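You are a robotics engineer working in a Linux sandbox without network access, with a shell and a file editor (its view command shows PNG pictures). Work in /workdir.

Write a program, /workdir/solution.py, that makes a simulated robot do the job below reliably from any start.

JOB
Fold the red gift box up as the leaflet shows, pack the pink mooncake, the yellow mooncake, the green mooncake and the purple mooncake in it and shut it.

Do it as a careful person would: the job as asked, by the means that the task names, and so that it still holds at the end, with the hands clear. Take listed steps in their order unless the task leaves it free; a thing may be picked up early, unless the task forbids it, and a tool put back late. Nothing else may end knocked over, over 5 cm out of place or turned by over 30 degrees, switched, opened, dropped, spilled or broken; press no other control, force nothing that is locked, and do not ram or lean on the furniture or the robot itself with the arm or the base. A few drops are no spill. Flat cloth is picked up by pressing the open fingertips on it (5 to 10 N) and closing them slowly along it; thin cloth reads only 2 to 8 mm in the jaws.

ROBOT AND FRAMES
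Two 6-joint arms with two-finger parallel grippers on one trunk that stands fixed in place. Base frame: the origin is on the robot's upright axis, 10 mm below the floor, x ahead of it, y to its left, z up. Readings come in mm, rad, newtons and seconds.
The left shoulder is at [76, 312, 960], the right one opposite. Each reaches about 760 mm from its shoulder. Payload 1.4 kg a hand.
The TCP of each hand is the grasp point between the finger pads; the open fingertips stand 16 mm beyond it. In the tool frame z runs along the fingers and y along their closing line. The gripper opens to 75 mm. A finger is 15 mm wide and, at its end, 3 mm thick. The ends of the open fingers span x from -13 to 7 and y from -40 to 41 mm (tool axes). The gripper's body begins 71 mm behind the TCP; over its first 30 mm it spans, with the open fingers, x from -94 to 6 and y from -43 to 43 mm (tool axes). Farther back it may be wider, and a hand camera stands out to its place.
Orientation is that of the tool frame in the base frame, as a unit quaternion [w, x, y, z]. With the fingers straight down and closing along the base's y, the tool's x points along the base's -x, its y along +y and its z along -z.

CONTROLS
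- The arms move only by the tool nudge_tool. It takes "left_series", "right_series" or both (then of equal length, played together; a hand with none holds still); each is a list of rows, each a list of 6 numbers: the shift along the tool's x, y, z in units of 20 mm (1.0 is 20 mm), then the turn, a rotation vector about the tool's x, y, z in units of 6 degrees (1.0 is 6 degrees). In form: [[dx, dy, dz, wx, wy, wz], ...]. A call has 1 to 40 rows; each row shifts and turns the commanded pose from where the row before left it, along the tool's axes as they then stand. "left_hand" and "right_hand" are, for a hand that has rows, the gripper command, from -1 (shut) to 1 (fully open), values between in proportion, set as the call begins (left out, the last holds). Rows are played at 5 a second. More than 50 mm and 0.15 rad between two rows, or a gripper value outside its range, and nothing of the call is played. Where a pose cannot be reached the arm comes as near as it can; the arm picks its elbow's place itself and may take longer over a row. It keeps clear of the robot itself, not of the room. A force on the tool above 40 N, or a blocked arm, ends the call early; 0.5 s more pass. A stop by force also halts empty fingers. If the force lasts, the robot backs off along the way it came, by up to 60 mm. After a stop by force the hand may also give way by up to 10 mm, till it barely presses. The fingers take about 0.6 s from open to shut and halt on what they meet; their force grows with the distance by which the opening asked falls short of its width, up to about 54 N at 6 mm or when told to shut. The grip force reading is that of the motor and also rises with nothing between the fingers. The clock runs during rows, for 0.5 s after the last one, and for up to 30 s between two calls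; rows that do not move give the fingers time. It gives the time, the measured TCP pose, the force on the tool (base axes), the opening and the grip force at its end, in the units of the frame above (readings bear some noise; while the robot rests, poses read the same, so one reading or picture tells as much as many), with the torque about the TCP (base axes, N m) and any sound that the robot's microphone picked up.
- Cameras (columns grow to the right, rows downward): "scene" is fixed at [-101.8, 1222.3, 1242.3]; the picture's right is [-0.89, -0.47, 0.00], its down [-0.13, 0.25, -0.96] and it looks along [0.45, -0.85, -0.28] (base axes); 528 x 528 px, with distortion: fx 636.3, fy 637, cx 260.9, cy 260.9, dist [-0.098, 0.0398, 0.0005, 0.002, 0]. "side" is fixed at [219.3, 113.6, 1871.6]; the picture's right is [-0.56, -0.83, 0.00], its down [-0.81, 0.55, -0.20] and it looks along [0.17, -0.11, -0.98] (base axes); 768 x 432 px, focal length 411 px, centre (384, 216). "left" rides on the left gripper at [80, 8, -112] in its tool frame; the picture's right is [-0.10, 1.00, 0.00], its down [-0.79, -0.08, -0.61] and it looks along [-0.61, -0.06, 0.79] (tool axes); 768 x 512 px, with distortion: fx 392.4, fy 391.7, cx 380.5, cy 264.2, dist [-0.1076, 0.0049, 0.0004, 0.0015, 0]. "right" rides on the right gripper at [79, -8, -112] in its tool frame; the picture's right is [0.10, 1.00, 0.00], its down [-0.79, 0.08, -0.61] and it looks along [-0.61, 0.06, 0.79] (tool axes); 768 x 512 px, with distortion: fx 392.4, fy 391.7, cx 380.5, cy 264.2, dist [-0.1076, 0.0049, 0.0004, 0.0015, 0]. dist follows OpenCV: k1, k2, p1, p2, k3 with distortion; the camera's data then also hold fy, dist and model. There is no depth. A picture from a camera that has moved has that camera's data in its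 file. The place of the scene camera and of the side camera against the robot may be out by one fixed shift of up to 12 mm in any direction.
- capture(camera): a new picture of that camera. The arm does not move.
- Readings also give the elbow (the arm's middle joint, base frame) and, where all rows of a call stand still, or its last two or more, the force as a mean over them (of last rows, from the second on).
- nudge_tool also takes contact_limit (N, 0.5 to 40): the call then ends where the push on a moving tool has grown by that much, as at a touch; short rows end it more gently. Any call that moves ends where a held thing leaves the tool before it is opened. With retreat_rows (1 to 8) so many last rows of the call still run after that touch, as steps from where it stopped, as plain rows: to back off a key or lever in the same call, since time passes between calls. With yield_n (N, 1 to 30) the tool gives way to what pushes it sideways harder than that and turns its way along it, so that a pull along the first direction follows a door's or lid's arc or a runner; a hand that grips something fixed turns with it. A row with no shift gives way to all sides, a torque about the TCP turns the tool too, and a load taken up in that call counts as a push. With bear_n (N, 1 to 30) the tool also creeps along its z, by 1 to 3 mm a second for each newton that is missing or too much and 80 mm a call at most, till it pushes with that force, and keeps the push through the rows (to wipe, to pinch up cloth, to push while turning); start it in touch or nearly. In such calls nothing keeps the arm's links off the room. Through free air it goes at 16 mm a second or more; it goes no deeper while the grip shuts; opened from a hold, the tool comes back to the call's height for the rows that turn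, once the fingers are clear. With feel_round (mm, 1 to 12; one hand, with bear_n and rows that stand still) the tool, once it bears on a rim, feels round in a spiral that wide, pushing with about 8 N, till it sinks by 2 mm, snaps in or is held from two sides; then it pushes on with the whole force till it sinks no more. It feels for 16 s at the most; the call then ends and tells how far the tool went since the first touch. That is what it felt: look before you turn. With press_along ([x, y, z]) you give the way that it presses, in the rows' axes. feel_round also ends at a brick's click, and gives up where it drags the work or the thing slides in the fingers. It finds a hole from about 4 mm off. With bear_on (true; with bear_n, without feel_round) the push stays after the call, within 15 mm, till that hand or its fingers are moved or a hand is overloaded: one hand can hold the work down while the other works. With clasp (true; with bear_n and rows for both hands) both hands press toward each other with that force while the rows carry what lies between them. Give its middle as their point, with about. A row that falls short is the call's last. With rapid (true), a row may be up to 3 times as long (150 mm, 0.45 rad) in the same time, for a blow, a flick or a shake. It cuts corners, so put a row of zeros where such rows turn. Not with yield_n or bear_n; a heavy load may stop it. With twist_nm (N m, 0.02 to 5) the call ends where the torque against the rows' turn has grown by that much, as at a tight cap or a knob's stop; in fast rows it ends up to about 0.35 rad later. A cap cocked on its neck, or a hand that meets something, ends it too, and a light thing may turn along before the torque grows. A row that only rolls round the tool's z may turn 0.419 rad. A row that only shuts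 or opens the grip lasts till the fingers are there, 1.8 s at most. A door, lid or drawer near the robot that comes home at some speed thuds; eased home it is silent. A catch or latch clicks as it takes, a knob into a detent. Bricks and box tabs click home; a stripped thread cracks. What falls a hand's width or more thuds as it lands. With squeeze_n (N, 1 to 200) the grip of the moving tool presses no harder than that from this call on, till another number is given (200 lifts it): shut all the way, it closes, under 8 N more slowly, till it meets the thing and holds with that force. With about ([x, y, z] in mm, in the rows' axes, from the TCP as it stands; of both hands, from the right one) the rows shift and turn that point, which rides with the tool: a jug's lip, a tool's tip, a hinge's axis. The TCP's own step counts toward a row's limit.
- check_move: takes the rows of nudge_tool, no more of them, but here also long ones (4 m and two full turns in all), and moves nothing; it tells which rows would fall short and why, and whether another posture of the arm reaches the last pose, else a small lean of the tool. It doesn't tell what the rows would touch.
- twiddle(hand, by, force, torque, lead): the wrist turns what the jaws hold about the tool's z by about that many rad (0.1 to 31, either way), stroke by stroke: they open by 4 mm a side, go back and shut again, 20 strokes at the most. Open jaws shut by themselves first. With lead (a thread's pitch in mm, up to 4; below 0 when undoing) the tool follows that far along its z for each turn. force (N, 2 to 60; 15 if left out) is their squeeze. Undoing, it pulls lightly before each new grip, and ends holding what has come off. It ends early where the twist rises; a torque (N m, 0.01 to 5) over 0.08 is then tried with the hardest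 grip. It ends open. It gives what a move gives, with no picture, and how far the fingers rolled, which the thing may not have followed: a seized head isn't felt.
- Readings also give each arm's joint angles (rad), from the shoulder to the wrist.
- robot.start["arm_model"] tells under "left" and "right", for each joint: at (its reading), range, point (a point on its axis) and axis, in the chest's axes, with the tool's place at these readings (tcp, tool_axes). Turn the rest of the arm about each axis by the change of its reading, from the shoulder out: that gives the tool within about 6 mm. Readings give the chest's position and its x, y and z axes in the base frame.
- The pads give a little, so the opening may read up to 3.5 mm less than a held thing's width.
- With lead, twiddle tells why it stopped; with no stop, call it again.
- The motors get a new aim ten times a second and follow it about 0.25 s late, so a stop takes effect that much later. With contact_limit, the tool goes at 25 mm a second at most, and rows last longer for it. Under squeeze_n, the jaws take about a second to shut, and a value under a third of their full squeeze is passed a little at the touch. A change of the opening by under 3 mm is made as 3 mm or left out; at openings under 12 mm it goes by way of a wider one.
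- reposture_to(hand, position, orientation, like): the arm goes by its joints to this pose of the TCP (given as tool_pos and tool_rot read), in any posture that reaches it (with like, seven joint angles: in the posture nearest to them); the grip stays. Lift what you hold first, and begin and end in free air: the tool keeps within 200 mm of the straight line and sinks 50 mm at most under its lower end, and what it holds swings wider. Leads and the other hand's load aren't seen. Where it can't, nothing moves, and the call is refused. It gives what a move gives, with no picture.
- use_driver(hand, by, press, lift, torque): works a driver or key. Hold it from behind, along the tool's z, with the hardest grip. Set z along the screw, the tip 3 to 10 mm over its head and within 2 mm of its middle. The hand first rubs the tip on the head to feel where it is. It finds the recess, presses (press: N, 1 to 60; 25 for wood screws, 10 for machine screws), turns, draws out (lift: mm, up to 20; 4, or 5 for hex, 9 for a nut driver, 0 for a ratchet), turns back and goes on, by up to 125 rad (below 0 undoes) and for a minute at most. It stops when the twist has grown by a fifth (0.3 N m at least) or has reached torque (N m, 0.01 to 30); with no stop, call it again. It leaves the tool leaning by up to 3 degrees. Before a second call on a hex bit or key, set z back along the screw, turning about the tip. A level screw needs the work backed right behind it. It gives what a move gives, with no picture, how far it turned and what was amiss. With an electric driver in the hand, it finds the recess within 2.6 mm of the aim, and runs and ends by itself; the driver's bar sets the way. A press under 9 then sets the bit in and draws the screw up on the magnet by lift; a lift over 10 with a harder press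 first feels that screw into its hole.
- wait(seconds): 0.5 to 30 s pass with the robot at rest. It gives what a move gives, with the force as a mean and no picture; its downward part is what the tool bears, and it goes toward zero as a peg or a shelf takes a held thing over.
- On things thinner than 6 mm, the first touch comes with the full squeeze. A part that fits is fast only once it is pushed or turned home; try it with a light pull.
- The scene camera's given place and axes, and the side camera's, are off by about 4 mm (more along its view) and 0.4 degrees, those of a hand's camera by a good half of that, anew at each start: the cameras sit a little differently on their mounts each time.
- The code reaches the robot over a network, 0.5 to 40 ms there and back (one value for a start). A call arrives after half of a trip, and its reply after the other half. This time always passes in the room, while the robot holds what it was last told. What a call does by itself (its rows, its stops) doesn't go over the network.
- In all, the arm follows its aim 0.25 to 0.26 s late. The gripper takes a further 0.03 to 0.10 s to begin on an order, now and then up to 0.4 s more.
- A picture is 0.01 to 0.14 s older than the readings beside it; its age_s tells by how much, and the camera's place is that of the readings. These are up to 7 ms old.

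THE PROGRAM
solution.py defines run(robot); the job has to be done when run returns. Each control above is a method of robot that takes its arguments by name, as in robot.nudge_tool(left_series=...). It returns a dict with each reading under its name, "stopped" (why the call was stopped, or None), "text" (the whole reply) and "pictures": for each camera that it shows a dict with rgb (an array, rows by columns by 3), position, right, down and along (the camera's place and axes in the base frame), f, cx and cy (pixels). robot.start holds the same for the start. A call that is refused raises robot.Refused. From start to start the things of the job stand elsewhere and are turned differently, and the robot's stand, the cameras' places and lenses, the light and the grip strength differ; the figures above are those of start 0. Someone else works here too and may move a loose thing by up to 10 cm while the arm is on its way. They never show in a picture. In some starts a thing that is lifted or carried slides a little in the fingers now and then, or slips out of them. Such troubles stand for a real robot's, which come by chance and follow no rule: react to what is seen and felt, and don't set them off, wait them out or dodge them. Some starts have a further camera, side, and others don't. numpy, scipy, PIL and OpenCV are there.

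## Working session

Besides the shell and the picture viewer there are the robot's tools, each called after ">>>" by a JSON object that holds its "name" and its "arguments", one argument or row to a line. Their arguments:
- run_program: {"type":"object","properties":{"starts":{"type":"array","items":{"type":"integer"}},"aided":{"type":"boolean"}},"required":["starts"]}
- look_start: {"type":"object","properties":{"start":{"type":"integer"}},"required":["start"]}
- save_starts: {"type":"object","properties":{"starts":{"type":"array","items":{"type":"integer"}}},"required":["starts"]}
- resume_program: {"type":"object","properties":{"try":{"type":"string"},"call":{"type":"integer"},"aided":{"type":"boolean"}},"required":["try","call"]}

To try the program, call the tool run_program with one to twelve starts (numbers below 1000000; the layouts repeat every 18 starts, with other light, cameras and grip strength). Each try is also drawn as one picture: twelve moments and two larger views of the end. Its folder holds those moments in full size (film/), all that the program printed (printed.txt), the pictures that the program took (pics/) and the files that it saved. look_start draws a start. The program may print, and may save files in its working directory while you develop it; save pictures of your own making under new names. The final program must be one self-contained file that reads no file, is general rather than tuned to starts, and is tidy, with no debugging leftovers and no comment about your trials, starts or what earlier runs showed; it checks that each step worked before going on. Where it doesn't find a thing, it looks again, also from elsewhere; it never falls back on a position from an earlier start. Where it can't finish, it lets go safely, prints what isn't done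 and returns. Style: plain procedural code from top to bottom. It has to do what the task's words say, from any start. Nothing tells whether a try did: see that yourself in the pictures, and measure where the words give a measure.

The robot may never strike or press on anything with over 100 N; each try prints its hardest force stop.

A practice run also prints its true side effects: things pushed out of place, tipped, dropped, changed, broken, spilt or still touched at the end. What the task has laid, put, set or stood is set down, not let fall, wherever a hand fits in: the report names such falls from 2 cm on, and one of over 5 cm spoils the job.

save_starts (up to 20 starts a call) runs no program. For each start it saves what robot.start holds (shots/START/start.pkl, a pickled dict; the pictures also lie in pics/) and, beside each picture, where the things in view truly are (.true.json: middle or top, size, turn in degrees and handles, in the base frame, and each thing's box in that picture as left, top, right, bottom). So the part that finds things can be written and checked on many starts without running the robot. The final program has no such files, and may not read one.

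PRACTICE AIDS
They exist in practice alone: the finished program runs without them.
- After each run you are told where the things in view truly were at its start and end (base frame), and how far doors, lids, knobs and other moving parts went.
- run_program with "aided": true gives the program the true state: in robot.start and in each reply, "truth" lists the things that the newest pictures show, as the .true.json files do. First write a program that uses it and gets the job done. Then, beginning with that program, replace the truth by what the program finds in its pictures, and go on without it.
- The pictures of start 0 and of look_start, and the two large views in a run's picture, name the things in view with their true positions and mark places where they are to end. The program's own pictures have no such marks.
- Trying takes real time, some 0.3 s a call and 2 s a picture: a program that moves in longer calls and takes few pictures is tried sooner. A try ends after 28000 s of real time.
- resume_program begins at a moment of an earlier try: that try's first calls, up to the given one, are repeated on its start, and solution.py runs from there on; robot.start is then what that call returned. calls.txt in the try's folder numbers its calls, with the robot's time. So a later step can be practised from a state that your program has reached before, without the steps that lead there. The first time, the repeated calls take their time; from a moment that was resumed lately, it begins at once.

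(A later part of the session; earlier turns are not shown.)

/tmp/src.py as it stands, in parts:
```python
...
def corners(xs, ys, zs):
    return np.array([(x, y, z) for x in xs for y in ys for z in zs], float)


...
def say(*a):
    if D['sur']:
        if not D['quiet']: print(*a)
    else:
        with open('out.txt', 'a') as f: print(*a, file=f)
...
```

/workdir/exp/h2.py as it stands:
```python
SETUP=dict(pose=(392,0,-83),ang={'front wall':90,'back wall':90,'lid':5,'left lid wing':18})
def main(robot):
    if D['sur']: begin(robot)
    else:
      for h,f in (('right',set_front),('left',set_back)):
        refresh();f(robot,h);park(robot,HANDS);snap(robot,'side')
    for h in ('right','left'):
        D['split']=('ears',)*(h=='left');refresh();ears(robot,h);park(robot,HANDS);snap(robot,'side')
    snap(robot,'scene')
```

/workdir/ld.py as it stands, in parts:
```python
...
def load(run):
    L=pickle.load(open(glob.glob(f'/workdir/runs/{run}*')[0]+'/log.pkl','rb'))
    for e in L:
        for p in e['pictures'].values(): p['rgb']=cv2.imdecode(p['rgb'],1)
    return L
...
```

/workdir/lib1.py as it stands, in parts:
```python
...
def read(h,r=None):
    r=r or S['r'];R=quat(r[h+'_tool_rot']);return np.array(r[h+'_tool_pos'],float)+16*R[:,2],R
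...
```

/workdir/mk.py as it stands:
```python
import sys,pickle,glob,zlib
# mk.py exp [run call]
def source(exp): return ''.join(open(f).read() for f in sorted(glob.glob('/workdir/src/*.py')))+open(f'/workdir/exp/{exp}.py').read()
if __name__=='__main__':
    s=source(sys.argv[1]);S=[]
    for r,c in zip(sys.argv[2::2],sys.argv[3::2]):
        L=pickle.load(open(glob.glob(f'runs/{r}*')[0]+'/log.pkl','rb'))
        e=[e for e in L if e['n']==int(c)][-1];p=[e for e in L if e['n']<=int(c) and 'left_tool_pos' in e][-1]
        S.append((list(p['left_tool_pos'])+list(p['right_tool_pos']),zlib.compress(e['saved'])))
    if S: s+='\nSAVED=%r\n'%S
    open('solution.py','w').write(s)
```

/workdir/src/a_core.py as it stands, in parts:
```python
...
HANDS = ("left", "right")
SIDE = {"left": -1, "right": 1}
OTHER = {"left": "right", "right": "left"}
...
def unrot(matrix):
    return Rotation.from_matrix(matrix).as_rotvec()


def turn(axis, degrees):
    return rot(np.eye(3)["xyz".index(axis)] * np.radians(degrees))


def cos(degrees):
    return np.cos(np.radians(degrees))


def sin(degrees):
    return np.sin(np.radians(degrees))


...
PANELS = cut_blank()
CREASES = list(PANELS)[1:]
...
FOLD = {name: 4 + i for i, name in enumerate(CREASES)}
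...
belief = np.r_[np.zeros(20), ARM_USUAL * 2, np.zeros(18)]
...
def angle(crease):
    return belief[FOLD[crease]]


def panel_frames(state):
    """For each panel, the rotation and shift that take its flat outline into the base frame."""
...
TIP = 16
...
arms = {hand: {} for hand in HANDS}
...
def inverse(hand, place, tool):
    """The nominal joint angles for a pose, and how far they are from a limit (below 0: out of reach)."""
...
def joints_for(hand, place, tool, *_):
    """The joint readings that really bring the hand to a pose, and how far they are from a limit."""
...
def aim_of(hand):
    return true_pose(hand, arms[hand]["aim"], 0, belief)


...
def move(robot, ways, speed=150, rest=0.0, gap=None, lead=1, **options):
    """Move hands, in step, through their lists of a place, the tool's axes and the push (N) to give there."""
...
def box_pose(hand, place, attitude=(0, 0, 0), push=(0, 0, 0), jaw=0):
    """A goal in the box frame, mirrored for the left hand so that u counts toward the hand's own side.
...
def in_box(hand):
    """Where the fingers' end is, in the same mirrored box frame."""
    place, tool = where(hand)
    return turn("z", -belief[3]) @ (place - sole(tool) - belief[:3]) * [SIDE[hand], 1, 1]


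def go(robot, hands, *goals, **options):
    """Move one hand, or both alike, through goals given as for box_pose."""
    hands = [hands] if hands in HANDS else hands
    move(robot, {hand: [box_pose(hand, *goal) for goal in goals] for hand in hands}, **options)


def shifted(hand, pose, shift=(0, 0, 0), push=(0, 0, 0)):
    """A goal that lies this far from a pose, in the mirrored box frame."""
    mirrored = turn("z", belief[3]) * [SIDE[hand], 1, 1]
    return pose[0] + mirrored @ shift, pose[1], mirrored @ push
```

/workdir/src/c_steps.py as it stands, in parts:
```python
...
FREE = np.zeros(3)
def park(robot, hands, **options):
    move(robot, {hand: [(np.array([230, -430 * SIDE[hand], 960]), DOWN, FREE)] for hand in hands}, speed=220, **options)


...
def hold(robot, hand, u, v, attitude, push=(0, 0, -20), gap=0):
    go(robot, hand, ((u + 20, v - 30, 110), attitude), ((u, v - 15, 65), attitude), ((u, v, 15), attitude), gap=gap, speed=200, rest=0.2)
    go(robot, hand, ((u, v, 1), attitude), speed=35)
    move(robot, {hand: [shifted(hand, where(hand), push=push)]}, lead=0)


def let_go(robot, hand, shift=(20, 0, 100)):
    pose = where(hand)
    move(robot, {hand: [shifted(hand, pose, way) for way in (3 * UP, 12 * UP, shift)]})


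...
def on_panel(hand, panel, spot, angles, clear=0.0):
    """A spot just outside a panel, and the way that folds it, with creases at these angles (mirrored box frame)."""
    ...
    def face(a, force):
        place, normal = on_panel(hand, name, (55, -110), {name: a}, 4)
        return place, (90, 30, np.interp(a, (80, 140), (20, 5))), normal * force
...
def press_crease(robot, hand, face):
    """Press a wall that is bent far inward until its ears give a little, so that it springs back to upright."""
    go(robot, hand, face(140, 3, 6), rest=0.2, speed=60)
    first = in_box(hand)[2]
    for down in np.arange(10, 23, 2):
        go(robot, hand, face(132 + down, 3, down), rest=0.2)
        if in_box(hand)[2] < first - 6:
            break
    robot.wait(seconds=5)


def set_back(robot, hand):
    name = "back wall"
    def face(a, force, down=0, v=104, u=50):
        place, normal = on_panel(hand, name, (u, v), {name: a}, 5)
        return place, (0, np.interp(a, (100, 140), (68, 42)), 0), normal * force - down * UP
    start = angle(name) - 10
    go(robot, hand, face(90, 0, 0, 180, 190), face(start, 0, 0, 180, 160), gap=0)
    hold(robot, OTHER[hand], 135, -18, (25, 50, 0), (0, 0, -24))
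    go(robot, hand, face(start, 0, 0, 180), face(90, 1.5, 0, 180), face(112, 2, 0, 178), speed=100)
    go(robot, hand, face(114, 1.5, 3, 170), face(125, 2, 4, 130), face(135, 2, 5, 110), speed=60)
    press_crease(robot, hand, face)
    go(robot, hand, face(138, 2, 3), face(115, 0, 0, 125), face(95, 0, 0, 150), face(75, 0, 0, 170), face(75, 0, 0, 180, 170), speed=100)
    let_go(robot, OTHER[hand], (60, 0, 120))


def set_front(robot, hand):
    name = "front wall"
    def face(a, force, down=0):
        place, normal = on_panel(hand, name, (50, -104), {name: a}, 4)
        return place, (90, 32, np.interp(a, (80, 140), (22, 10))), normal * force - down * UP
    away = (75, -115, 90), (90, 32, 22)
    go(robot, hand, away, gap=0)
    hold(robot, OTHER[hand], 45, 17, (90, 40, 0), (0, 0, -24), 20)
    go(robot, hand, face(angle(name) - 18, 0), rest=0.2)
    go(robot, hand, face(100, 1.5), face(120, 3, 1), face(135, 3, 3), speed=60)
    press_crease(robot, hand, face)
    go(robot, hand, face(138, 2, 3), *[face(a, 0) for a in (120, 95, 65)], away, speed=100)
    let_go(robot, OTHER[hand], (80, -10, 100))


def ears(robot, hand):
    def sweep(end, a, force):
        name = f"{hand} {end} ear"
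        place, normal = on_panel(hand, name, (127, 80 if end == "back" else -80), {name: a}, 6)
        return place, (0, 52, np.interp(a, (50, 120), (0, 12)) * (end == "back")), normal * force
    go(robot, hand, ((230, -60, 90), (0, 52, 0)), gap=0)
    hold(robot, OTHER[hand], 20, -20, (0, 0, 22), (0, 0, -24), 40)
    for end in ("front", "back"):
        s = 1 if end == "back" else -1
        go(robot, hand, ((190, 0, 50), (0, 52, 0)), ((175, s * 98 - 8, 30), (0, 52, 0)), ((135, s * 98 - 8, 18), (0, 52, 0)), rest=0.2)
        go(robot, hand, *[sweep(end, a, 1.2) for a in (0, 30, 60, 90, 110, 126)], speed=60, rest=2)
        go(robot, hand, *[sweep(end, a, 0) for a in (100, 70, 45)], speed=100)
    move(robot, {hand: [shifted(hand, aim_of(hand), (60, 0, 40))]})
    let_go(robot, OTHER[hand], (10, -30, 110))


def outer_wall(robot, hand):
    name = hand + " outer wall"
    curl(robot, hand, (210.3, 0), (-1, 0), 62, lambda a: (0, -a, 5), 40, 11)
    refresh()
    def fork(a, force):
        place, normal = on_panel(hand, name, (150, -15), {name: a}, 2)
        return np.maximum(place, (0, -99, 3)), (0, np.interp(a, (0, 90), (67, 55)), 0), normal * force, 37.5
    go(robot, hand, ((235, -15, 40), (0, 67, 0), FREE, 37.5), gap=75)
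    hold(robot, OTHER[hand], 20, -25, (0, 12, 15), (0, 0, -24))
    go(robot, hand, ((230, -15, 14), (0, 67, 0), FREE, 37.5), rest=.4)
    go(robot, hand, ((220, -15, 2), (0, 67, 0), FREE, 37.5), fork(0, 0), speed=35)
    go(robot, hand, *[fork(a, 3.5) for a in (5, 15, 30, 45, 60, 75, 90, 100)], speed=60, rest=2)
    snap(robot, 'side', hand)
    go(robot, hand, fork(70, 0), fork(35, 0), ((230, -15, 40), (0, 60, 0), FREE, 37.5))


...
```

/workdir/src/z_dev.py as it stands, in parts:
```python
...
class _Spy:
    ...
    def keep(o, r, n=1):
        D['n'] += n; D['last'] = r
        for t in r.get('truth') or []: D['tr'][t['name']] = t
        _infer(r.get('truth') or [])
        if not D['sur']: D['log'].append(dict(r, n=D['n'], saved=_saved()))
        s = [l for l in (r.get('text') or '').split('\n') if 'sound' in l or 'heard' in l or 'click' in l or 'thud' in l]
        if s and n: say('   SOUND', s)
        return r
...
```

```bash
cd /workdir && cat > cl.py <<'E'
"""clearance checks for design"""
import numpy as np,glob,itertools
from scipy.spatial import ConvexHull
exec(''.join(open(f).read() for f in sorted(glob.glob('/workdir/src/[a-y]*.py'))))
belief[20:]=0;np.set_printoptions(precision=2,suppress=True,linewidth=170)
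def _pts(o):
    o=np.array(o,float);e=np.vstack([np.linspace(a,b,int(np.linalg.norm(b-a)/5)+2) for a,b in zip(o,np.roll(o,1,0))])
    g=np.array([(u,v) for u in np.arange(o[:,0].min(),o[:,0].max(),9) for v in np.arange(o[:,1].min(),o[:,1].max(),9) if cv2.pointPolygonTest(np.float32(o),(u,v),True)>3]).reshape(-1,2)
    p=np.vstack([e,g]);return np.c_[p,np.zeros(len(p))]
PT={n:_pts(p[3]) for n,p in PANELS.items()}
def slab(L): return np.array([(x,y,z) for z,x0,x1,t in L for x in(x0,x1) for y in(0,t)],float)
FING=[slab([(-12,-15,6,4.5),(-28,-32,6,8)]),slab([(-28,-32,6,8),(-38,-45,6,12)]),slab([(-38,-45,6,12),(-61,-95,6,22),(-70,-95,6,24)])]
BODY=[corners((-95,6),(-45,45),(-71,-105)),corners((-78,-10),(-34,34),(-100,-182)),corners((70,102),(-16,16),(-126,-156)),corners((-10,80),(-6,6),(-140,-155))]
EQ=lambda v:np.unique(ConvexHull(v).equations.round(4),axis=0)
FE=[EQ(v) for v in FING];BE=[EQ(v) for v in BODY]
def sh(n): return ''.join(w[0] for w in n.split()).upper()
def cloud(ang,skip=()):
    st=belief.copy()
    for n in CREASES: st[FOLD[n]]=ang.get(sh(n),0)
    if 'T' in ang: st[TILT]=ang['T']
    F=panel_frames(st);N=[n for n in F if sh(n) not in skip]
    return np.vstack([PT[n]@F[n][0].T+F[n][1] for n in N]),np.concatenate([[sh(n)]*len(PT[n]) for n in N])
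def spheres(hand,p,R):
    q=inverse(hand,p,R)[0];W=p+R@[-44,0,-182.3];B=turn('z',SIDE[hand]*np.degrees(q[0]));pit=q[1]+q[2]+q[3]-np.pi
    f=B@[np.cos(pit),0,-np.sin(pit)];u=B@[np.sin(pit),0,np.cos(pit)];J4=W+74*u
    E=np.array([60,-300*SIDE[hand],960])+B@[20+264*np.sin(q[1]),0,264*np.cos(q[1])]
    return np.array([W,W+45*f,W+45*f+40*u,J4,J4*.8+E*.2,J4*.6+E*.4]),np.array([38,40,36,48,42,42])
def verts(hand,goal,gap):
    p,R,_=box_pose(hand,*goal);V=np.vstack([(v+[0,gap/2,0])*[1,s,1] for v in FING for s in(1,-1)]+BODY);return V@R.T+p
def dense(hand,goal,gap):
    p,R,_=box_pose(hand,*goal);P=[]
    for v in [(v+[0,gap/2,0])*[1,s,1] for v in FING for s in(1,-1)]+BODY:
        P+=[np.linspace(a,b,5) for a,b in itertools.combinations(v,2)]
    c,r=spheres(hand,p,R);d=np.array([x for x in itertools.product((-1,0,1),repeat=3) if any(x)]);d=d/np.linalg.norm(d,axis=1)[:,None]
    return np.vstack([np.unique(np.vstack(P).round(),axis=0)@R.T+p]+[a+b*d for a,b in zip(c,r)])
def clear(hand,goal,C,gap=0,bonus={},touch={}):
    """min clearance (mm), what, reach margin. touch: extra allowance for fingers only"""
    p,R,_=box_pose(hand,*goal);P,N=C;L=(P-p)@R;A=np.c_[L[:,0],abs(L[:,1])-gap/2,L[:,2]]
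    df=np.min([(A@e[:,:3].T+e[:,3]).max(1) for e in FE],0)
    for k,b in touch.items(): df=df+b*(N==k)
    c,r=spheres(hand,p,R);ds=[df]+[(L@e[:,:3].T+e[:,3]).max(1) for e in BE]+[(np.linalg.norm(P[:,None]-c,axis=2)-r).min(1)]
    o=[(d.min(),k+'~'+N[d.argmin()]) for d,k in zip(ds,('fing','body','neck','cam','stalk','wrist'))]
    V=verts(hand,goal,gap);o.append((V[np.r_[8:24,32:len(V)],2].min()-belief[2]+4,'table'))
    def chest(V,r=0): return (np.maximum(V[:,0]-150,V[:,2]-870)-r).min()
    def post(V,r=0): return (np.hypot(V[:,0]-70,abs(V[:,1])-300)-60-r).min()
    o.append((min(chest(V),chest(c,r),post(V),post(c,r))-10,'chest'))
    return (*min(o),joints_for(hand,p,R)[1])
def best(hand,place,ang,poses,gap=0,jaw=0,touch={},grid=None,other=None,top=3,cap=18):
    grid=grid or (range(-60,151,15),range(-20,71,10),range(-30,61,10));S={a:(99,'') for a in itertools.product(*grid)}
    for ps in poses:
        belief[:4]=ps[0],ps[1],740,ps[2];C=cloud(ang)
        if other: d=dense(OTHER[hand],*other);C=np.vstack([C[0],d]),np.r_[C[1],['hand']*len(d)]
        for a in list(S):
            g=(place,a,FREE,jaw);m=joints_for(hand,*box_pose(hand,*g))[1]
            if m<0: del S[a];continue
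            d,w,m=clear(hand,g,C,gap,touch=touch);S[a]=min(S[a],(round(d),w),(round(m*150),'reach'))
            if S[a][0]<-15: del S[a]
    return sorted(S.items(),key=lambda x:-x[1][0])[:top]
def path(hand,items,poses,gap=0,touch={},other=None):
    for g,ang in items:
        r=[]
        for ps in poses:
            belief[:4]=ps[0],ps[1],740,ps[2];C=cloud(ang)
            if other: d=dense(OTHER[hand],*other);C=np.vstack([C[0],d]),np.r_[C[1],['hand']*len(d)]
            r.append(clear(hand,g,C,gap,touch=touch))
        print(np.round(g[0]),np.round(g[1]),'%.0f %s'%min(r)[:2],'m%.2f'%min(x[2] for x in r))
E
cat > t.py <<'E'
from cl import *
A=dict(FW=90,BW=90,L=5,RLW=18);PS=[(410,0,-86),(410,0,-94)]
for e,s in(('front',-1),('back',1)):
  for a in(-15,30,70,100,125):
    n=f'right {e} ear';pl=on_panel('right',n,(130,80*s),{n:a,'front wall':90,'back wall':90},6)[0]
    print(e,a,best('right',pl,{**A,sh(n):max(a,0),**({'RBE':70} if s<0 else {})},PS,touch={sh(n):14},other=(((25,-20,1),(0,0,22)),40)))
E
time python3 t.py
```

```text
front -15 [((75, 20, 30), (28, 'fing~RFE')), ((105, 20, 20), (27, 'fing~RFE')), ((120, 0, 20), (27, 'fing~RFE'))]
front 30 [((-60, 10, 20), (20, 'fing~RFE')), ((-60, 20, 20), (20, 'fing~RWT')), ((-60, 0, 20), (19, 'fing~RFE'))]
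front 70 [((-60, 20, 20), (19, 'fing~RFE')), ((-60, 20, 30), (19, 'fing~RFE')), ((-60, 30, 0), (19, 'fing~ROW'))]
front 100 [((90, 50, 10), (17, 'fing~RFE')), ((-30, 40, 40), (16, 'fing~F')), ((75, 50, 20), (16, 'fing~ROW'))]
front 125 [((75, 50, 10), (17, 'fing~RFE')), ((75, 40, 10), (14, 'fing~RFE')), ((90, 50, 10), (14, 'fing~RFE'))]
back -15 [((-15, 30, 0), (22, 'fing~RBE')), ((-15, 40, 0), (22, 'fing~ROW')), ((-30, 40, 0), (21, 'fing~RBE'))]
back 30 [((-30, 30, -10), (18, 'fing~ROW')), ((0, 50, 0), (18, 'fing~RBE')), ((15, 50, -10), (18, 'fing~ROW'))]
back 70 [((-30, 40, 30), (18, 'fing~RBE')), ((-15, 50, 20), (18, 'fing~ROW')), ((-45, 30, 30), (17, 'fing~RBE'))]
back 100 [((-15, 50, 30), (13, 'body~RLW')), ((105, 40, 20), (13, 'body~RLW')), ((105, 50, 20), (13, 'body~RFE'))]
back 125 [((105, 50, 20), (11, 'body~RLW')), ((-30, 50, 30), (9, 'body~RFE')), ((75, 40, 30), (8, 'body~RFE'))]
real	0m54.686s
user	0m52.109s
sys	0m2.738s
```

```bash
cd /workdir && python3 - <<'E'
s=open('src/c_steps.py').read()
a=s.index('def ears(');b=s.index('def outer_wall(')
s=s[:a]+'''def between(a, marks, values):
    """Interpolate between tuples."""
    return np.array([np.interp(a, marks, column) for column in zip(*values)])


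def ear_goal(hand, end, a, force=0.0):
    name = f"{hand} {end} ear"
    place, normal = on_panel(hand, name, (128, 80 if end == "back" else -80), {name: a}, 6)
    attitudes = ((-15, 42, 0), (-15, 48, 18), (-22, 48, 30)) if end == "back" else ((80, 28, 20), (80, 42, 15), (78, 47, 13))
    return place, between(a, (10, 70, 105), attitudes), normal * force


def ears(robot, hand):
    hold(robot, OTHER[hand], 25, -20, (0, 0, 22), (0, 0, -24), 40)
    for end in ("back", "front"):
        start = ear_goal(hand, end, angle(f"{hand} {end} ear") - 25)
        go(robot, hand, (start[0] + [70, 0, 70], start[1]), gap=0)
        go(robot, hand, (start[0] + [35, 0, 15], start[1]), start, speed=100, rest=0.2)
        go(robot, hand, *[ear_goal(hand, end, a, 1.2) for a in (0, 30, 60, 90, 110, 126)], speed=60, rest=3)
        go(robot, hand, *[ear_goal(hand, end, a) for a in (100, 70, 45)], speed=100)
        move(robot, {hand: [shifted(hand, aim_of(hand), way) for way in ((40, 0, 10), (70, -10, 70))]})
    let_go(robot, OTHER[hand], (10, -30, 110))


'''+s[b:]
open('src/c_steps.py','w').write(s)
E
cat > t.py <<'E'
from cl import *
A=dict(FW=90,BW=90,L=5,RLW=18);PS=[(392,0,-83),(392,0,-97)]
belief[[FOLD['front wall'],FOLD['back wall']]]=90
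for e in('back','front'):
    n='R'+e[0].upper()+'E'
    path('right',[(ear_goal('right',e,a),{**A,'RBE':70,n:max(a,0)}) for a in(-25,0,30,60,90,110,126)],PS,touch={n:14},other=(((25,-20,1),(0,0,22)),40))
E
python3 t.py; python3 mk.py h2 034 130
```

```text
[121.  88.  17.] [-15.  42.   0.] 22 fing~ROW m0.37
[128.  70.  17.] [-15.  42.   0.] 13 fing~RBE m0.53
[125.  48.  17.] [-15.  44.   6.] 17 body~RLW m0.77
[112.  30.  17.] [-15.  47.  15.] 18 body~RLW m0.75
[91. 21. 17.] [-19.  48.  25.] 14 body~RLW m0.57
[76. 22. 17.] [-22.  48.  30.] 10 body~RLW m0.52
[65. 26. 17.] [-22.  48.  30.] 2 body~RLW m0.55
[121. -88.  17.] [80. 28. 20.] 22 chest m0.35
[128. -70.  17.] [80. 28. 20.] 17 fing~RFE m0.38
[125. -48.  17.] [80. 33. 18.] 14 fing~RFE m0.42
[112. -30.  17.] [80. 40. 16.] 16 fing~RFE m0.47
[ 91. -21.  17.] [79. 45. 14.] 16 fing~RFE m0.53
[ 76. -22.  17.] [78. 47. 13.] 16 fing~RFE m0.55
[ 65. -26.  17.] [78. 47. 13.] 12 fing~FW m0.56
```

>>> {"name": "resume_program", "arguments": {
  "try": "034_start2",
  "call": 130,
  "aided": true
}}

```text
start 2: the program ran to its end; ended at 312 s after 38 calls; force stops 0; side effects: giftbox is still touched; giftbox right front ear is still touched; picture: runs/039_start2/film.png
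truly, at the start (base frame, mm): red gift box middle [308.0, 19.0, 747.0], turned -83.0 degrees; pink mooncake middle [507.0, -232.0, 758.0], turned -104.0 degrees; red gift box inside top [312.0, 19.0, 749.0], turned -83.0 degrees; yellow mooncake middle [612.0, -121.0, 758.0], turned -147.0 degrees; green mooncake middle [393.0, 332.0, 758.0], turned -173.0 degrees; purple mooncake middle [520.0, 343.0, 758.0], turned 131.0 degrees; red gift box right wall top middle [326.0, -130.0, 747.0], turned to 0.0 degrees (shut 90.0, open 0.0); red gift box right outer wall middle [322.0, -98.0, 747.0], turned to 0.0 degrees (shut 90.0, open 0.0); red gift box right inner wall middle [330.0, -161.0, 747.0], turned to 0.0 degrees (shut 90.0, open 0.0); red gift box left inner wall middle [285.0, 199.0, 747.0], turned to 0.0 degrees (shut 90.0, open 0.0); red gift box left wall top middle [289.0, 168.0, 747.0], turned to 0.0 degrees (shut 90.0, open 0.0); red gift box right front ear middle [231.0, -105.0, 747.0], turned to -0.0 degrees (shut 90.0, open 0.0); red gift box left back ear middle [385.0, 143.0, 747.0], turned to 0.0 degrees (shut 90.0, open 0.0); red gift box left outer wall middle [293.0, 136.0, 747.0], turned to 0.0 degrees (shut 90.0, open 0.0); red gift box right back ear middle [413.0, -82.0, 747.0], turned to 0.0 degrees (shut 90.0, open 0.0); red gift box front wall middle [216.0, 7.0, 747.0], turned to 0.0 degrees (shut 90.0, open 0.0)
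truly, at the end (base frame, mm): red gift box middle [392.0, -1.0, 747.0], turned -82.0 degrees; pink mooncake middle [507.0, -232.0, 758.0], turned -104.0 degrees; red gift box inside top [396.0, -1.0, 749.0], turned -82.0 degrees; yellow mooncake middle [612.0, -121.0, 758.0], turned -147.0 degrees; green mooncake middle [393.0, 332.0, 758.0], turned -173.0 degrees; purple mooncake middle [520.0, 343.0, 758.0], turned 131.0 degrees; red gift box right front ear middle [356.0, -78.0, 780.0], turned to 119.2 degrees (shut 90.0, open 0.0); red gift box front wall middle [322.0, -11.0, 775.0], turned to 76.2 degrees (shut 90.0, open 0.0); red gift box right outer wall middle [408.0, -118.0, 747.0], turned to -0.0 degrees (shut 90.0, open 0.0); red gift box right back ear middle [446.0, -90.0, 778.0], turned to 69.3 degrees (shut 90.0, open 0.0); red gift box right wall top middle [413.0, -150.0, 747.0], turned to 0.9 degrees (shut 90.0, open 0.0); red gift box back wall middle [459.0, 8.0, 776.0], turned to 82.9 degrees (shut 90.0, open 0.0); red gift box left front ear middle [307.0, 102.0, 774.0], turned to -0.6 degrees (shut 90.0, open 0.0); red gift box left outer wall middle [377.0, 115.0, 747.0], turned to 0.0 degrees (shut 90.0, open 0.0); red gift box right inner wall middle [417.0, -181.0, 748.0], turned to -0.0 degrees (shut 90.0, open 0.0); red gift box left wall top middle [372.0, 147.0, 747.0], turned to 0.1 degrees (shut 90.0, open 0.0)
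truly, parts that move: red gift box right wall top turns from 90 (shut) to 0 (open) degrees: 0 at the start, 0 to 0.9 on the way, 0.9 at the end; red gift box right outer wall turns from 90 (shut) to 0 (open) degrees: 0 at the start, 0 to 0 on the way, -0 at the end; red gift box right inner wall turns from 90 (shut) to 0 (open) degrees: 0 at the start, 0 to 0 on the way, -0 at the end; red gift box left inner wall turns from 90 (shut) to 0 (open) degrees: 0 at the start, 0 to 0 on the way, 0 at the end; red gift box left wall top turns from 90 (shut) to 0 (open) degrees: 0 at the start, 0 to 0.1 on the way, 0.1 at the end; red gift box right front ear turns from 90 (shut) to 0 (open) degrees: -0 at the start, -0.6 to 119.2 on the way, 119.2 at the end; red gift box left back ear turns from 90 (shut) to 0 (open) degrees: 0 at the start, -40.5 to 0 on the way, -17.7 at the end; red gift box left outer wall turns from 90 (shut) to 0 (open) degrees: 0 at the start, 0 to 0 on the way, 0 at the end
```

```bash
cd /workdir && ./o - "hold.* $|let_go.* $|park.* $|0\) +$" | cut -c1-110
```

```text
== runs/039_start2
131 set_fro r(75 -115 90)e(4 -7 -6)F(0 1 1) BW=68 FW=79 GM=393,332,758/-173 L=6 LLW=18 PM=507,-232,758/-104 PM
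136 set_fro r(50 -39 32)e(3 -7 -8)F(0 -5 3) FW=131 
137 press_c r(50 -36 30)e(11 -26 -19)F(0 -3 2) FW=103 
138 press_c r(50 -35 29)e(19 -31 -28)F(0 -2 2) RFE=4 
140 set_fro r(75 -115 90)e(-3 2 3)F(-1 1 -1) FW=79 RFE=1 
144 set_bac l(160 130 97)e(3 -1 -1)F(0 -3 -1)  
148 set_bac l(50 26 109)e(1 -10 -4)F(0 3 0) BW=114 
149 set_bac l(50 35 37)e(5 -7 -1)F(3 -1 8) BW=138 LBE=-3 RBE=-3 
150 press_c l(50 36 31)e(5 -11 2)F(2 0 12) BW=140 LBE=-7 RBE=-7 
151 press_c l(50 35 30)e(6 -13 -1)F(2 1 17) BW=144 LBE=-13 RBE=-13 
152 press_c l(50 34 29)e(6 -14 -3)F(2 2 17) BW=146 LBE=-19 RBE=-19 
154 set_bac l(170 99 112)e(2 -1 -2)F(-1 -3 1) BW=89 FW=76 L=4 LBE=-18 LLW=16 RBE=-18 
163 ears r(65 26 18)e(-2 4 3)F(2 -1 2) BW=83 RBE=125 
164 ears r(120 38 17)e(-2 11 3)F(0 -2 1) RBE=69 
165 ears r(190 28 88)e(0 4 -2)F(-1 -1 -1)  
167 ears r(122 -90 11)e(0 0 -2)F(1 -1 1)  
168 ears r(68 -32 24)e(0 0 0)F(1 0 2) RFE=119 
UNFINISHED a hand could not get to where it was sent
END t=312 BW=83 FW=76 GM=393,332,758/-173 L=5 LBE=-18 LFE=-1 LLW=16 PM=507,-232,758/-104 PM=520,343,758/131 RB
```

```bash
cd /workdir && python3 - <<'E'
s=open('src/z_dev.py').read()
s=s.replace("if 'sound' in l or","if 'of reach' in l or 'sound' in l or")
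open('src/z_dev.py','w').write(s)
import pickle
L=pickle.load(open('runs/039_start2/log.pkl','rb'))
print('\n'.join(l for l in L[-1]['text'].split('\n') if 'reach' in l or 'tool_' in l or 'joint a' in l))
E
```

```text
left_tool_pos: [351.0, 10.1, 764.7]
left_tool_rot: [0.18, -0.089, 0.98, -0.014]
left_joint angles: [0.805, 0.654, 0.0, 1.855, 0.377, 1.833, 0.951]
right_tool_pos: [368.6, -77.0, 790.0]
right_tool_rot: [0.319, -0.577, 0.707, 0.256]
right_joint angles: [0.424, 0.426, 0.0, 2.337, -0.208, 0.925, -0.745]
right hand out of reach, approached as far as the arm can: row 12 (row 12: the arm would meet the other arm; short by 6.0 mm and 0.0 rad)
```

```bash
cd /workdir && python3 -c "
import cv2;im=cv2.imread('runs/039_start2/film.png');cv2.imwrite('v/m.png',im[600:])"
```

```text
(no output)
```

View /workdir/v/m.png

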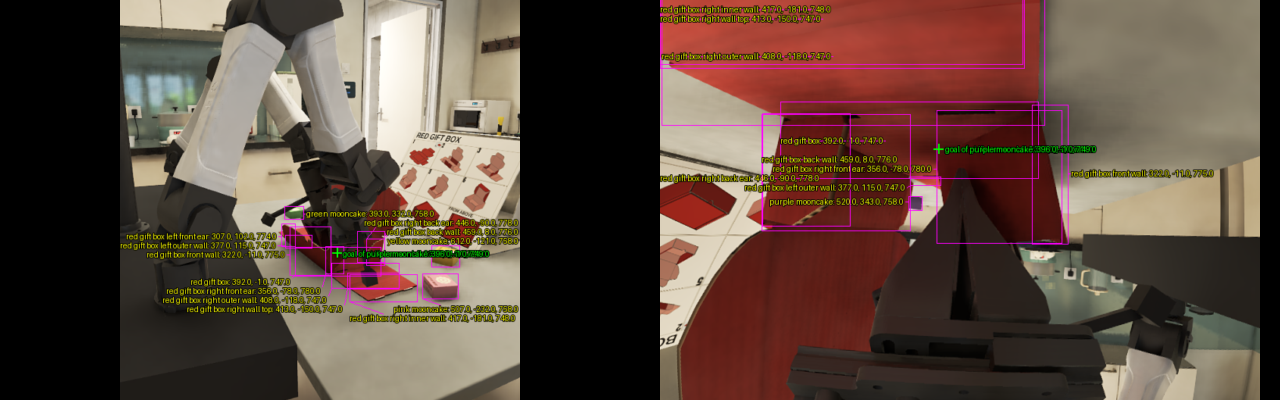

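```bash
cd /workdir && cat > exp/cm.py <<'E'
import re
def rows_to(hand,poses):
    old=arms[hand]['told'];R=[]
    for new in poses:
        sh=old[1].T@(new[0]-TIP*new[1][:,2]-old[0]+TIP*old[1][:,2]);R.append(np.r_[sh/20,np.degrees(unrot(old[1].T@new[1]))/6].tolist());old=new
    return R
def probe(robot,tag,a,b,att):
    P=[box_pose('right',p,att)[:2] for p in(np.array(a)+[60,20,80],a,b)]
    t=robot.r.check_move(right_series=rows_to('right',P))['text'];say(tag,a,b,att,'|',t.replace('\n',' ')[:170])
def main(robot):
    belief[:4]=400,0,747,-90
    park(robot,HANDS,gap=0)
    for att in((0,0,0),(0,52,0),(0,85,0),(90,25,20),(90,0,0),(90,0,40),(0,0,22)):
        for u in(0,200): probe(robot,'chest',(u,-40,20),(u,-290,20),att)
    belief[2]=847
    go(robot,'left',((25,-20,1),(0,0,22)),gap=40,rest=.6);say(in_box('left'))
    for att in((0,0,22),(0,25,22),(0,50,22),(80,47,13),(80,25,13),(90,0,0)): probe(robot,'hand',(200,-20,17),(-30,-20,17),att)
    go(robot,'left',((40,15,1),(90,40,0)),gap=0,rest=.6);say(in_box('left'))
    for att in((90,30,10),(0,0,0)): probe(robot,'hand2',(200,-30,25),(-30,-30,25),att)
E
python3 mk.py cm
```

```text
(no output)
```

>>> {"name": "run_program", "arguments": {
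  "starts": [2],
  "aided": true
}}

```text
start 2: the program ran to its end; ended at 11 s after 25 calls; force stops 0; side effects: none; picture: runs/040_start2/film.png
truly, at the start (base frame, mm): red gift box middle [308.0, 19.0, 747.0], turned -83.0 degrees; pink mooncake middle [507.0, -232.0, 758.0], turned -104.0 degrees; red gift box inside top [312.0, 19.0, 749.0], turned -83.0 degrees; yellow mooncake middle [612.0, -121.0, 758.0], turned -147.0 degrees; green mooncake middle [393.0, 332.0, 758.0], turned -173.0 degrees; purple mooncake middle [520.0, 343.0, 758.0], turned 131.0 degrees; red gift box right wall top middle [326.0, -130.0, 747.0], turned to 0.0 degrees (shut 90.0, open 0.0); red gift box right outer wall middle [322.0, -98.0, 747.0], turned to 0.0 degrees (shut 90.0, open 0.0); red gift box right inner wall middle [330.0, -161.0, 747.0], turned to 0.0 degrees (shut 90.0, open 0.0); red gift box left inner wall middle [285.0, 199.0, 747.0], turned to 0.0 degrees (shut 90.0, open 0.0); red gift box left wall top middle [289.0, 168.0, 747.0], turned to 0.0 degrees (shut 90.0, open 0.0); red gift box right front ear middle [231.0, -105.0, 747.0], turned to -0.0 degrees (shut 90.0, open 0.0); red gift box left back ear middle [385.0, 143.0, 747.0], turned to 0.0 degrees (shut 90.0, open 0.0); red gift box left outer wall middle [293.0, 136.0, 747.0], turned to 0.0 degrees (shut 90.0, open 0.0); red gift box right back ear middle [413.0, -82.0, 747.0], turned to 0.0 degrees (shut 90.0, open 0.0); red gift box front wall middle [216.0, 7.0, 747.0], turned to 0.0 degrees (shut 90.0, open 0.0)
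truly, at the end (base frame, mm): red gift box middle [308.0, 19.0, 747.0], turned -83.0 degrees; pink mooncake middle [507.0, -232.0, 758.0], turned -104.0 degrees; red gift box inside top [312.0, 19.0, 749.0], turned -83.0 degrees; yellow mooncake middle [612.0, -121.0, 758.0], turned -147.0 degrees; green mooncake middle [393.0, 332.0, 758.0], turned -173.0 degrees; purple mooncake middle [520.0, 343.0, 758.0], turned 131.0 degrees; red gift box back wall middle [400.0, 30.0, 747.0], turned to -0.0 degrees (shut 90.0, open 0.0); red gift box lid middle [491.0, 42.0, 747.0], turned to -0.0 degrees (shut 90.0, open 0.0); red gift box left back ear middle [385.0, 143.0, 747.0], turned to 0.0 degrees (shut 90.0, open 0.0); red gift box left lid wing middle [480.0, 140.0, 747.0], turned to 0.0 degrees (shut 90.0, open 0.0); red gift box right back ear middle [413.0, -82.0, 747.0], turned to 0.0 degrees (shut 90.0, open 0.0); red gift box right lid wing middle [505.0, -56.0, 747.0], turned to 0.0 degrees (shut 90.0, open 0.0); red gift box left outer wall middle [293.0, 136.0, 747.0], turned to 0.0 degrees (shut 90.0, open 0.0); red gift box tuck flap middle [578.0, 52.0, 747.0], turned to -0.0 degrees (shut 90.0, open 0.0); red gift box left wall top middle [289.0, 168.0, 747.0], turned to 0.0 degrees (shut 90.0, open 0.0); red gift box right outer wall middle [322.0, -98.0, 747.0], turned to 0.0 degrees (shut 90.0, open 0.0)
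truly, parts that move: red gift box right wall top turns from 90 (shut) to 0 (open) degrees: 0 at the start, 0 to 0 on the way, 0 at the end; red gift box right outer wall turns from 90 (shut) to 0 (open) degrees: 0 at the start, 0 to 0 on the way, 0 at the end; red gift box right inner wall turns from 90 (shut) to 0 (open) degrees: 0 at the start, 0 to 0 on the way, 0 at the end; red gift box left inner wall turns from 90 (shut) to 0 (open) degrees: 0 at the start, 0 to 0 on the way, 0 at the end; red gift box left wall top turns from 90 (shut) to 0 (open) degrees: 0 at the start, 0 to 0 on the way, 0 at the end; red gift box right front ear turns from 90 (shut) to 0 (open) degrees: -0 at the start, -0 to -0 on the way, -0 at the end; red gift box left back ear turns from 90 (shut) to 0 (open) degrees: 0 at the start, 0 to 0 on the way, 0 at the end; red gift box left outer wall turns from 90 (shut) to 0 (open) degrees: 0 at the start, 0 to 0 on the way, 0 at the end
```

```bash
cd /workdir && ./o - "park|main|END" | sed 's/right hand: //; s/the arm would meet//' | cut -c1-170
```

```text
== runs/040_start2
chest (0, -40, 20) (0, -290, 20) (0, 0, 0) | right hand would fall short: row 3 (row 3:  the robot's body; short by 61.0 mm and 0.0 rad; no clear posture reaches the last
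chest (200, -40, 20) (200, -290, 20) (0, 0, 0) | right hand would fall short: row 3 (row 3:  the robot's body; short by 61.0 mm and 0.0 rad; no clear posture reaches the 
chest (0, -40, 20) (0, -290, 20) (0, 52, 0) | right hand would fall short: row 3 (row 3:  the robot's body; short by 156.0 mm and 0.0 rad; no clear posture reaches the la
chest (200, -40, 20) (200, -290, 20) (0, 52, 0) | right hand would fall short: row 3 (row 3:  the robot's body; short by 156.0 mm and 0.0 rad; no clear posture reaches th
chest (0, -40, 20) (0, -290, 20) (0, 85, 0) | right hand would fall short: row 3 (row 3: joint 4 at its end (1 is at the shoulder); short by 212.0 mm and 0.017 rad; no cl
chest (200, -40, 20) (200, -290, 20) (0, 85, 0) | right hand would fall short: row 1, 2, 3 (row 1: joint 4 at its end (1 is at the shoulder); short by 51.0 mm and 0.314 r
chest (0, -40, 20) (0, -290, 20) (90, 25, 20) | right hand would fall short: row 3 (row 3:  the robot's body; short by 125.0 mm and 0.0 rad; no clear posture reaches the 
chest (200, -40, 20) (200, -290, 20) (90, 25, 20) | right hand would fall short: row 3 (row 3: joint 3 at its end (1 is at the shoulder); short by 125.0 mm and 0.0 rad; n
chest (0, -40, 20) (0, -290, 20) (90, 0, 0) | right hand would fall short: row 3 (row 3:  the robot's body; short by 98.0 mm and 0.0 rad; no clear posture reaches the las
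chest (200, -40, 20) (200, -290, 20) (90, 0, 0) | right hand would fall short: row 3 (row 3:  the robot's body; short by 98.0 mm and 0.0 rad; no clear posture reaches the
chest (0, -40, 20) (0, -290, 20) (90, 0, 40) | right hand would fall short: row 3 (row 3:  the robot's body; short by 166.0 mm and 0.0 rad; no clear posture reaches the l
chest (200, -40, 20) (200, -290, 20) (90, 0, 40) | right hand would fall short: row 3 (row 3:  the robot's body; short by 166.0 mm and 0.0 rad; no clear posture reaches t
chest (0, -40, 20) (0, -290, 20) (0, 0, 22) | right hand would fall short: row 3 (row 3:  the robot's body; short by 200.0 mm and 0.0 rad; no clear posture reaches the la
chest (200, -40, 20) (200, -290, 20) (0, 0, 22) | right hand would fall short: row 3 (row 3:  the robot's body; short by 199.0 mm and 0.0 rad; no clear posture reaches th
[ 23.4 -19.7   1.5]
hand (200, -20, 17) (-30, -20, 17) (0, 0, 22) | right hand would fall short: row 3 (row 3:  the other arm; short by 152.0 mm and 0.0 rad; no clear posture reaches the las
hand (200, -20, 17) (-30, -20, 17) (0, 25, 22) | right hand would fall short: row 3 (row 3:  the other arm; short by 73.0 mm and 0.0 rad; no clear posture reaches the las
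hand (200, -20, 17) (-30, -20, 17) (0, 50, 22) | right hand would fall short: row 3 (row 3:  the other arm; short by 13.0 mm and 0.0 rad; no clear posture reaches the las
hand (200, -20, 17) (-30, -20, 17) (80, 47, 13) | right hand would fall short: row 3 (row 3:  the other arm; short by 52.0 mm and 0.0 rad; no clear posture reaches the la
hand (200, -20, 17) (-30, -20, 17) (80, 25, 13) | right hand would fall short: row 3 (row 3:  the other arm; short by 116.0 mm and 0.0 rad; no clear posture reaches the l
hand (200, -20, 17) (-30, -20, 17) (90, 0, 0) | right hand would fall short: row 3 (row 3:  the other arm; short by 183.0 mm and 0.0 rad; no clear posture reaches the las
[40.9 14.7  1.9]
hand2 (200, -30, 25) (-30, -30, 25) (90, 30, 10) | every row is in reach
hand2 (200, -30, 25) (-30, -30, 25) (0, 0, 0) | right hand would fall short: row 3 (row 3:  the other arm; short by 46.0 mm and 0.0 rad; no clear posture reaches the last
```

```bash
cd /workdir
python3 - <<'E'
s=open('src/c_steps.py').read()
s=s.replace('''    go(robot, hand, face(140, 3, 6), rest=0.2, speed=60)
    first = in_box(hand)[2]
    for down in np.arange(10, 23, 2):
        go(robot, hand, face(132 + down, 3, down), rest=0.2)''','''    go(robot, hand, face(140, 8), rest=0.2, speed=60)
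    first = in_box(hand)[2]
    for force in np.arange(11, 25, 1.5):
        go(robot, hand, face(132 + force, force), rest=0.2)''')
s=s.replace('''face(135, 2, 5, 110), speed=60)
    press_crease(robot, hand, face)''','''face(135, 2, 5, 110), speed=60)
    press_crease(robot, hand, lambda a, force: face(a, 3, force - 2))''')
s=s.replace("face(100, 1.5), face(120, 3, 1), face(135, 3, 3), speed=60)","face(100, 1.5), face(120, 3), face(135, 5), speed=60)")
s=s.replace("face(138, 2, 3), *[face(a, 0) for a in (120, 95, 65)]","face(138, 5), *[face(a, 0) for a in (120, 95, 65)]")
s=s.replace("hold(robot, OTHER[hand], 25, -20, (0, 0, 22), (0, 0, -24), 40)","hold(robot, OTHER[hand], 40, -20, (0, 0, 22), (0, 0, -20), 30)")
open('src/c_steps.py','w').write(s)
E
sed -i "s/D\['split'\]=('ears',)\*(h=='left');//" exp/h2.py; python3 mk.py h2 034 130
```

```text
(no output)
```

>>> {"name": "resume_program", "arguments": {
  "try": "034_start2",
  "call": 130,
  "aided": true
}}

```text
start 2: the program ran to its end; ended at 352 s after 57 calls; force stops 0; side effects: giftbox is still touched; picture: runs/041_start2/film.png
truly, at the start (base frame, mm): red gift box middle [308.0, 19.0, 747.0], turned -83.0 degrees; pink mooncake middle [507.0, -232.0, 758.0], turned -104.0 degrees; red gift box inside top [312.0, 19.0, 749.0], turned -83.0 degrees; yellow mooncake middle [612.0, -121.0, 758.0], turned -147.0 degrees; green mooncake middle [393.0, 332.0, 758.0], turned -173.0 degrees; purple mooncake middle [520.0, 343.0, 758.0], turned 131.0 degrees; red gift box right wall top middle [326.0, -130.0, 747.0], turned to 0.0 degrees (shut 90.0, open 0.0); red gift box right outer wall middle [322.0, -98.0, 747.0], turned to 0.0 degrees (shut 90.0, open 0.0); red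 gift box right inner wall middle [330.0, -161.0, 747.0], turned to 0.0 degrees (shut 90.0, open 0.0); red gift box left inner wall middle [285.0, 199.0, 747.0], turned to 0.0 degrees (shut 90.0, open 0.0); red gift box left wall top middle [289.0, 168.0, 747.0], turned to 0.0 degrees (shut 90.0, open 0.0); red gift box right front ear middle [231.0, -105.0, 747.0], turned to -0.0 degrees (shut 90.0, open 0.0); red gift box left back ear middle [385.0, 143.0, 747.0], turned to 0.0 degrees (shut 90.0, open 0.0); red gift box left outer wall middle [293.0, 136.0, 747.0], turned to 0.0 degrees (shut 90.0, open 0.0); red gift box right back ear middle [413.0, -82.0, 747.0], turned to 0.0 degrees (shut 90.0, open 0.0); red gift box front wall middle [216.0, 7.0, 747.0], turned to 0.0 degrees (shut 90.0, open 0.0)
truly, at the end (base frame, mm): red gift box middle [402.0, 9.0, 747.0], turned -75.0 degrees; pink mooncake middle [507.0, -232.0, 758.0], turned -104.0 degrees; red gift box inside top [405.0, 10.0, 749.0], turned -75.0 degrees; yellow mooncake middle [612.0, -121.0, 758.0], turned -147.0 degrees; green mooncake middle [393.0, 332.0, 758.0], turned -173.0 degrees; purple mooncake middle [520.0, 343.0, 758.0], turned 131.0 degrees; red gift box front wall middle [338.0, -8.0, 776.0], turned to 87.1 degrees (shut 90.0, open 0.0); red gift box right front ear middle [375.0, -115.0, 775.0], turned to 13.3 degrees (shut 90.0, open 0.0); red gift box right outer wall middle [433.0, -104.0, 747.0], turned to 0.0 degrees (shut 90.0, open 0.0); red gift box left front ear middle [303.0, 99.0, 775.0], turned to -12.4 degrees (shut 90.0, open 0.0); red gift box right back ear middle [476.0, -80.0, 778.0], turned to 44.5 degrees (shut 90.0, open 0.0); red gift box back wall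 middle [467.0, 27.0, 776.0], turned to 82.0 degrees (shut 90.0, open 0.0); red gift box right wall top middle [441.0, -135.0, 747.0], turned to 0.9 degrees (shut 90.0, open 0.0); red gift box left inner wall middle [354.0, 184.0, 748.0], turned to 0.0 degrees (shut 90.0, open 0.0); red gift box left wall top middle [362.0, 154.0, 748.0], turned to 0.1 degrees (shut 90.0, open 0.0); red gift box left outer wall middle [371.0, 123.0, 748.0], turned to 0.2 degrees (shut 90.0, open 0.0)
truly, parts that move: red gift box right wall top turns from 90 (shut) to 0 (open) degrees: 0 at the start, 0 to 0.9 on the way, 0.9 at the end; red gift box right outer wall turns from 90 (shut) to 0 (open) degrees: 0 at the start, -0.7 to 0 on the way, 0 at the end; red gift box right inner wall turns from 90 (shut) to 0 (open) degrees: 0 at the start, 0 to 0 on the way, -0 at the end; red gift box left inner wall turns from 90 (shut) to 0 (open) degrees: 0 at the start, 0 to 0 on the way, 0 at the end; red gift box left wall top turns from 90 (shut) to 0 (open) degrees: 0 at the start, 0 to 0.1 on the way, 0.1 at the end; red gift box right front ear turns from 90 (shut) to 0 (open) degrees: -0 at the start, -27.9 to 28.9 on the way, 13.3 at the end; red gift box left back ear turns from 90 (shut) to 0 (open) degrees: 0 at the start, -48.8 to 126.1 on the way, 70.3 at the end; red gift box left outer wall turns from 90 (shut) to 0 (open) degrees: 0 at the start, 0 to 0.2 on the way, 0.2 at the end
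```

```bash
cd /workdir && ./o - "[0-9)] +$" | cut -c1-150; tail -3 runs/041*/out.txt
```

```text
== runs/041_start2
   SOUND ["left hand out of reach, approached as far as the arm can: row 2 (row 2: the arm would meet the robot's body; short by 4.0 mm and 0.0 rad)"]
UNFINISHED a hand could not get to where it was sent
END t=352 BW=82 FW=87 GM=393,332,758/-173 L=5 LBE=70 LFE=-12 LLW=16 PM=507,-232,758/-104 PM=520,343,758/131 RBE=44 RFE=13 RGB=402,9,747/-75 RWT=1 TF=1
187 ears l(178 -100 56)e(0 0 0)F(1 1 1)  
UNFINISHED a hand could not get to where it was sent
END t=352 BW=82 FW=87 GM=393,332,758/-173 L=5 LBE=70 LFE=-12 LLW=16 PM=507,-232,758/-104 PM=520,343,758/131 RBE=44 RFE=13 RGB=402,9,747/-75 RWT=1 TF=1 YM=612,-121,758/-147
```

```bash
cd /workdir && ./o - "[0-9)]  $" | cut -c1-120 | head -24
```

```text
== runs/041_start2
131 set_fro r(75 -115 90)e(4 -7 -5)F(0 1 1) BW=68 FW=79 GM=393,332,758/-173 L=6 LLW=18 PM=507,-232,758/-104 PM=520,343,7
136 set_fro r(50 -39 32)e(-1 1 -2)F(0 -4 2) FW=134 
137 press_c r(50 -36 30)e(0 1 -2)F(0 -7 6) FW=137 LFE=-4 RFE=-4 
138 press_c r(50 -35 28)e(1 0 -3)F(1 -8 8) FW=140 LFE=-9 RFE=-9 
139 press_c r(50 -34 28)e(1 0 -4)F(1 -8 8) FW=142 LFE=-14 RFE=-14 
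140 press_c r(50 -33 27)e(1 -1 -3)F(1 -8 11) LFE=-17 RFE=-17 
141 press_c r(50 -33 26)e(1 0 -4)F(0 -9 13) FW=145 LFE=-23 RFE=-23 
143 set_fro r(75 -115 90)e(-6 6 5)F(-1 1 1) FW=87 LFE=-12 RFE=-12 
151 set_bac l(50 26 109)e(1 -9 -3)F(-1 2 -1) BW=113 
152 set_bac l(50 35 37)e(6 -8 -1)F(2 -1 7) BW=138 LBE=-3 RBE=-3 
153 press_c l(50 36 31)e(6 -11 2)F(3 0 11) BW=140 LBE=-7 RBE=-7 
154 press_c l(50 35 29)e(7 -13 0)F(4 2 18) BW=143 LBE=-13 RBE=-13 
155 press_c l(50 34 29)e(7 -14 -2)F(4 0 17) BW=145 LBE=-19 RBE=-19 
156 press_c l(50 33 28)e(7 -14 -3)F(3 1 18) BW=148 LBE=-24 RBE=-24 
158 set_bac l(170 99 112)e(2 3 -1)F(-1 -2 1) BW=91 FW=82 LBE=-22 LLW=16 RBE=-22 
167 ears r(65 25 16)e(-11 -17 0)F(1 -6 3) BW=77 RBE=103 RGB=395,0,747/-81 
168 ears r(120 37 17)e(-1 10 2)F(0 -1 0) BW=71 RBE=32 RGB=398,3,747/-78 
169 ears r(190 27 87)e(0 2 -2)F(-1 0 -1) LBE=-14 RBE=44 
172 ears r(65 -29 23)e(17 -18 -14)F(9 -2 3) BW=74 FW=95 RFE=29 RGB=401,9,748/-75 
173 ears r(120 -41 21)e(-2 -3 0)F(0 2 -1) FW=88 RFE=13 
174 ears r(190 -51 91)e(0 9 4)F(-1 0 0) LBE=-16 
176 park l(444 -106 214)e(1 -2 -4)F(-1 -2 0)g30.0/0 r(409 -215 214)e(-1 1 -2)F(-2 -2 -2) BW=77 L=0 
178 hold r(40 -20 15)e(-1 -1 -2)F(0 -2 0)g30.0/0 BW=74 L=5 
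```

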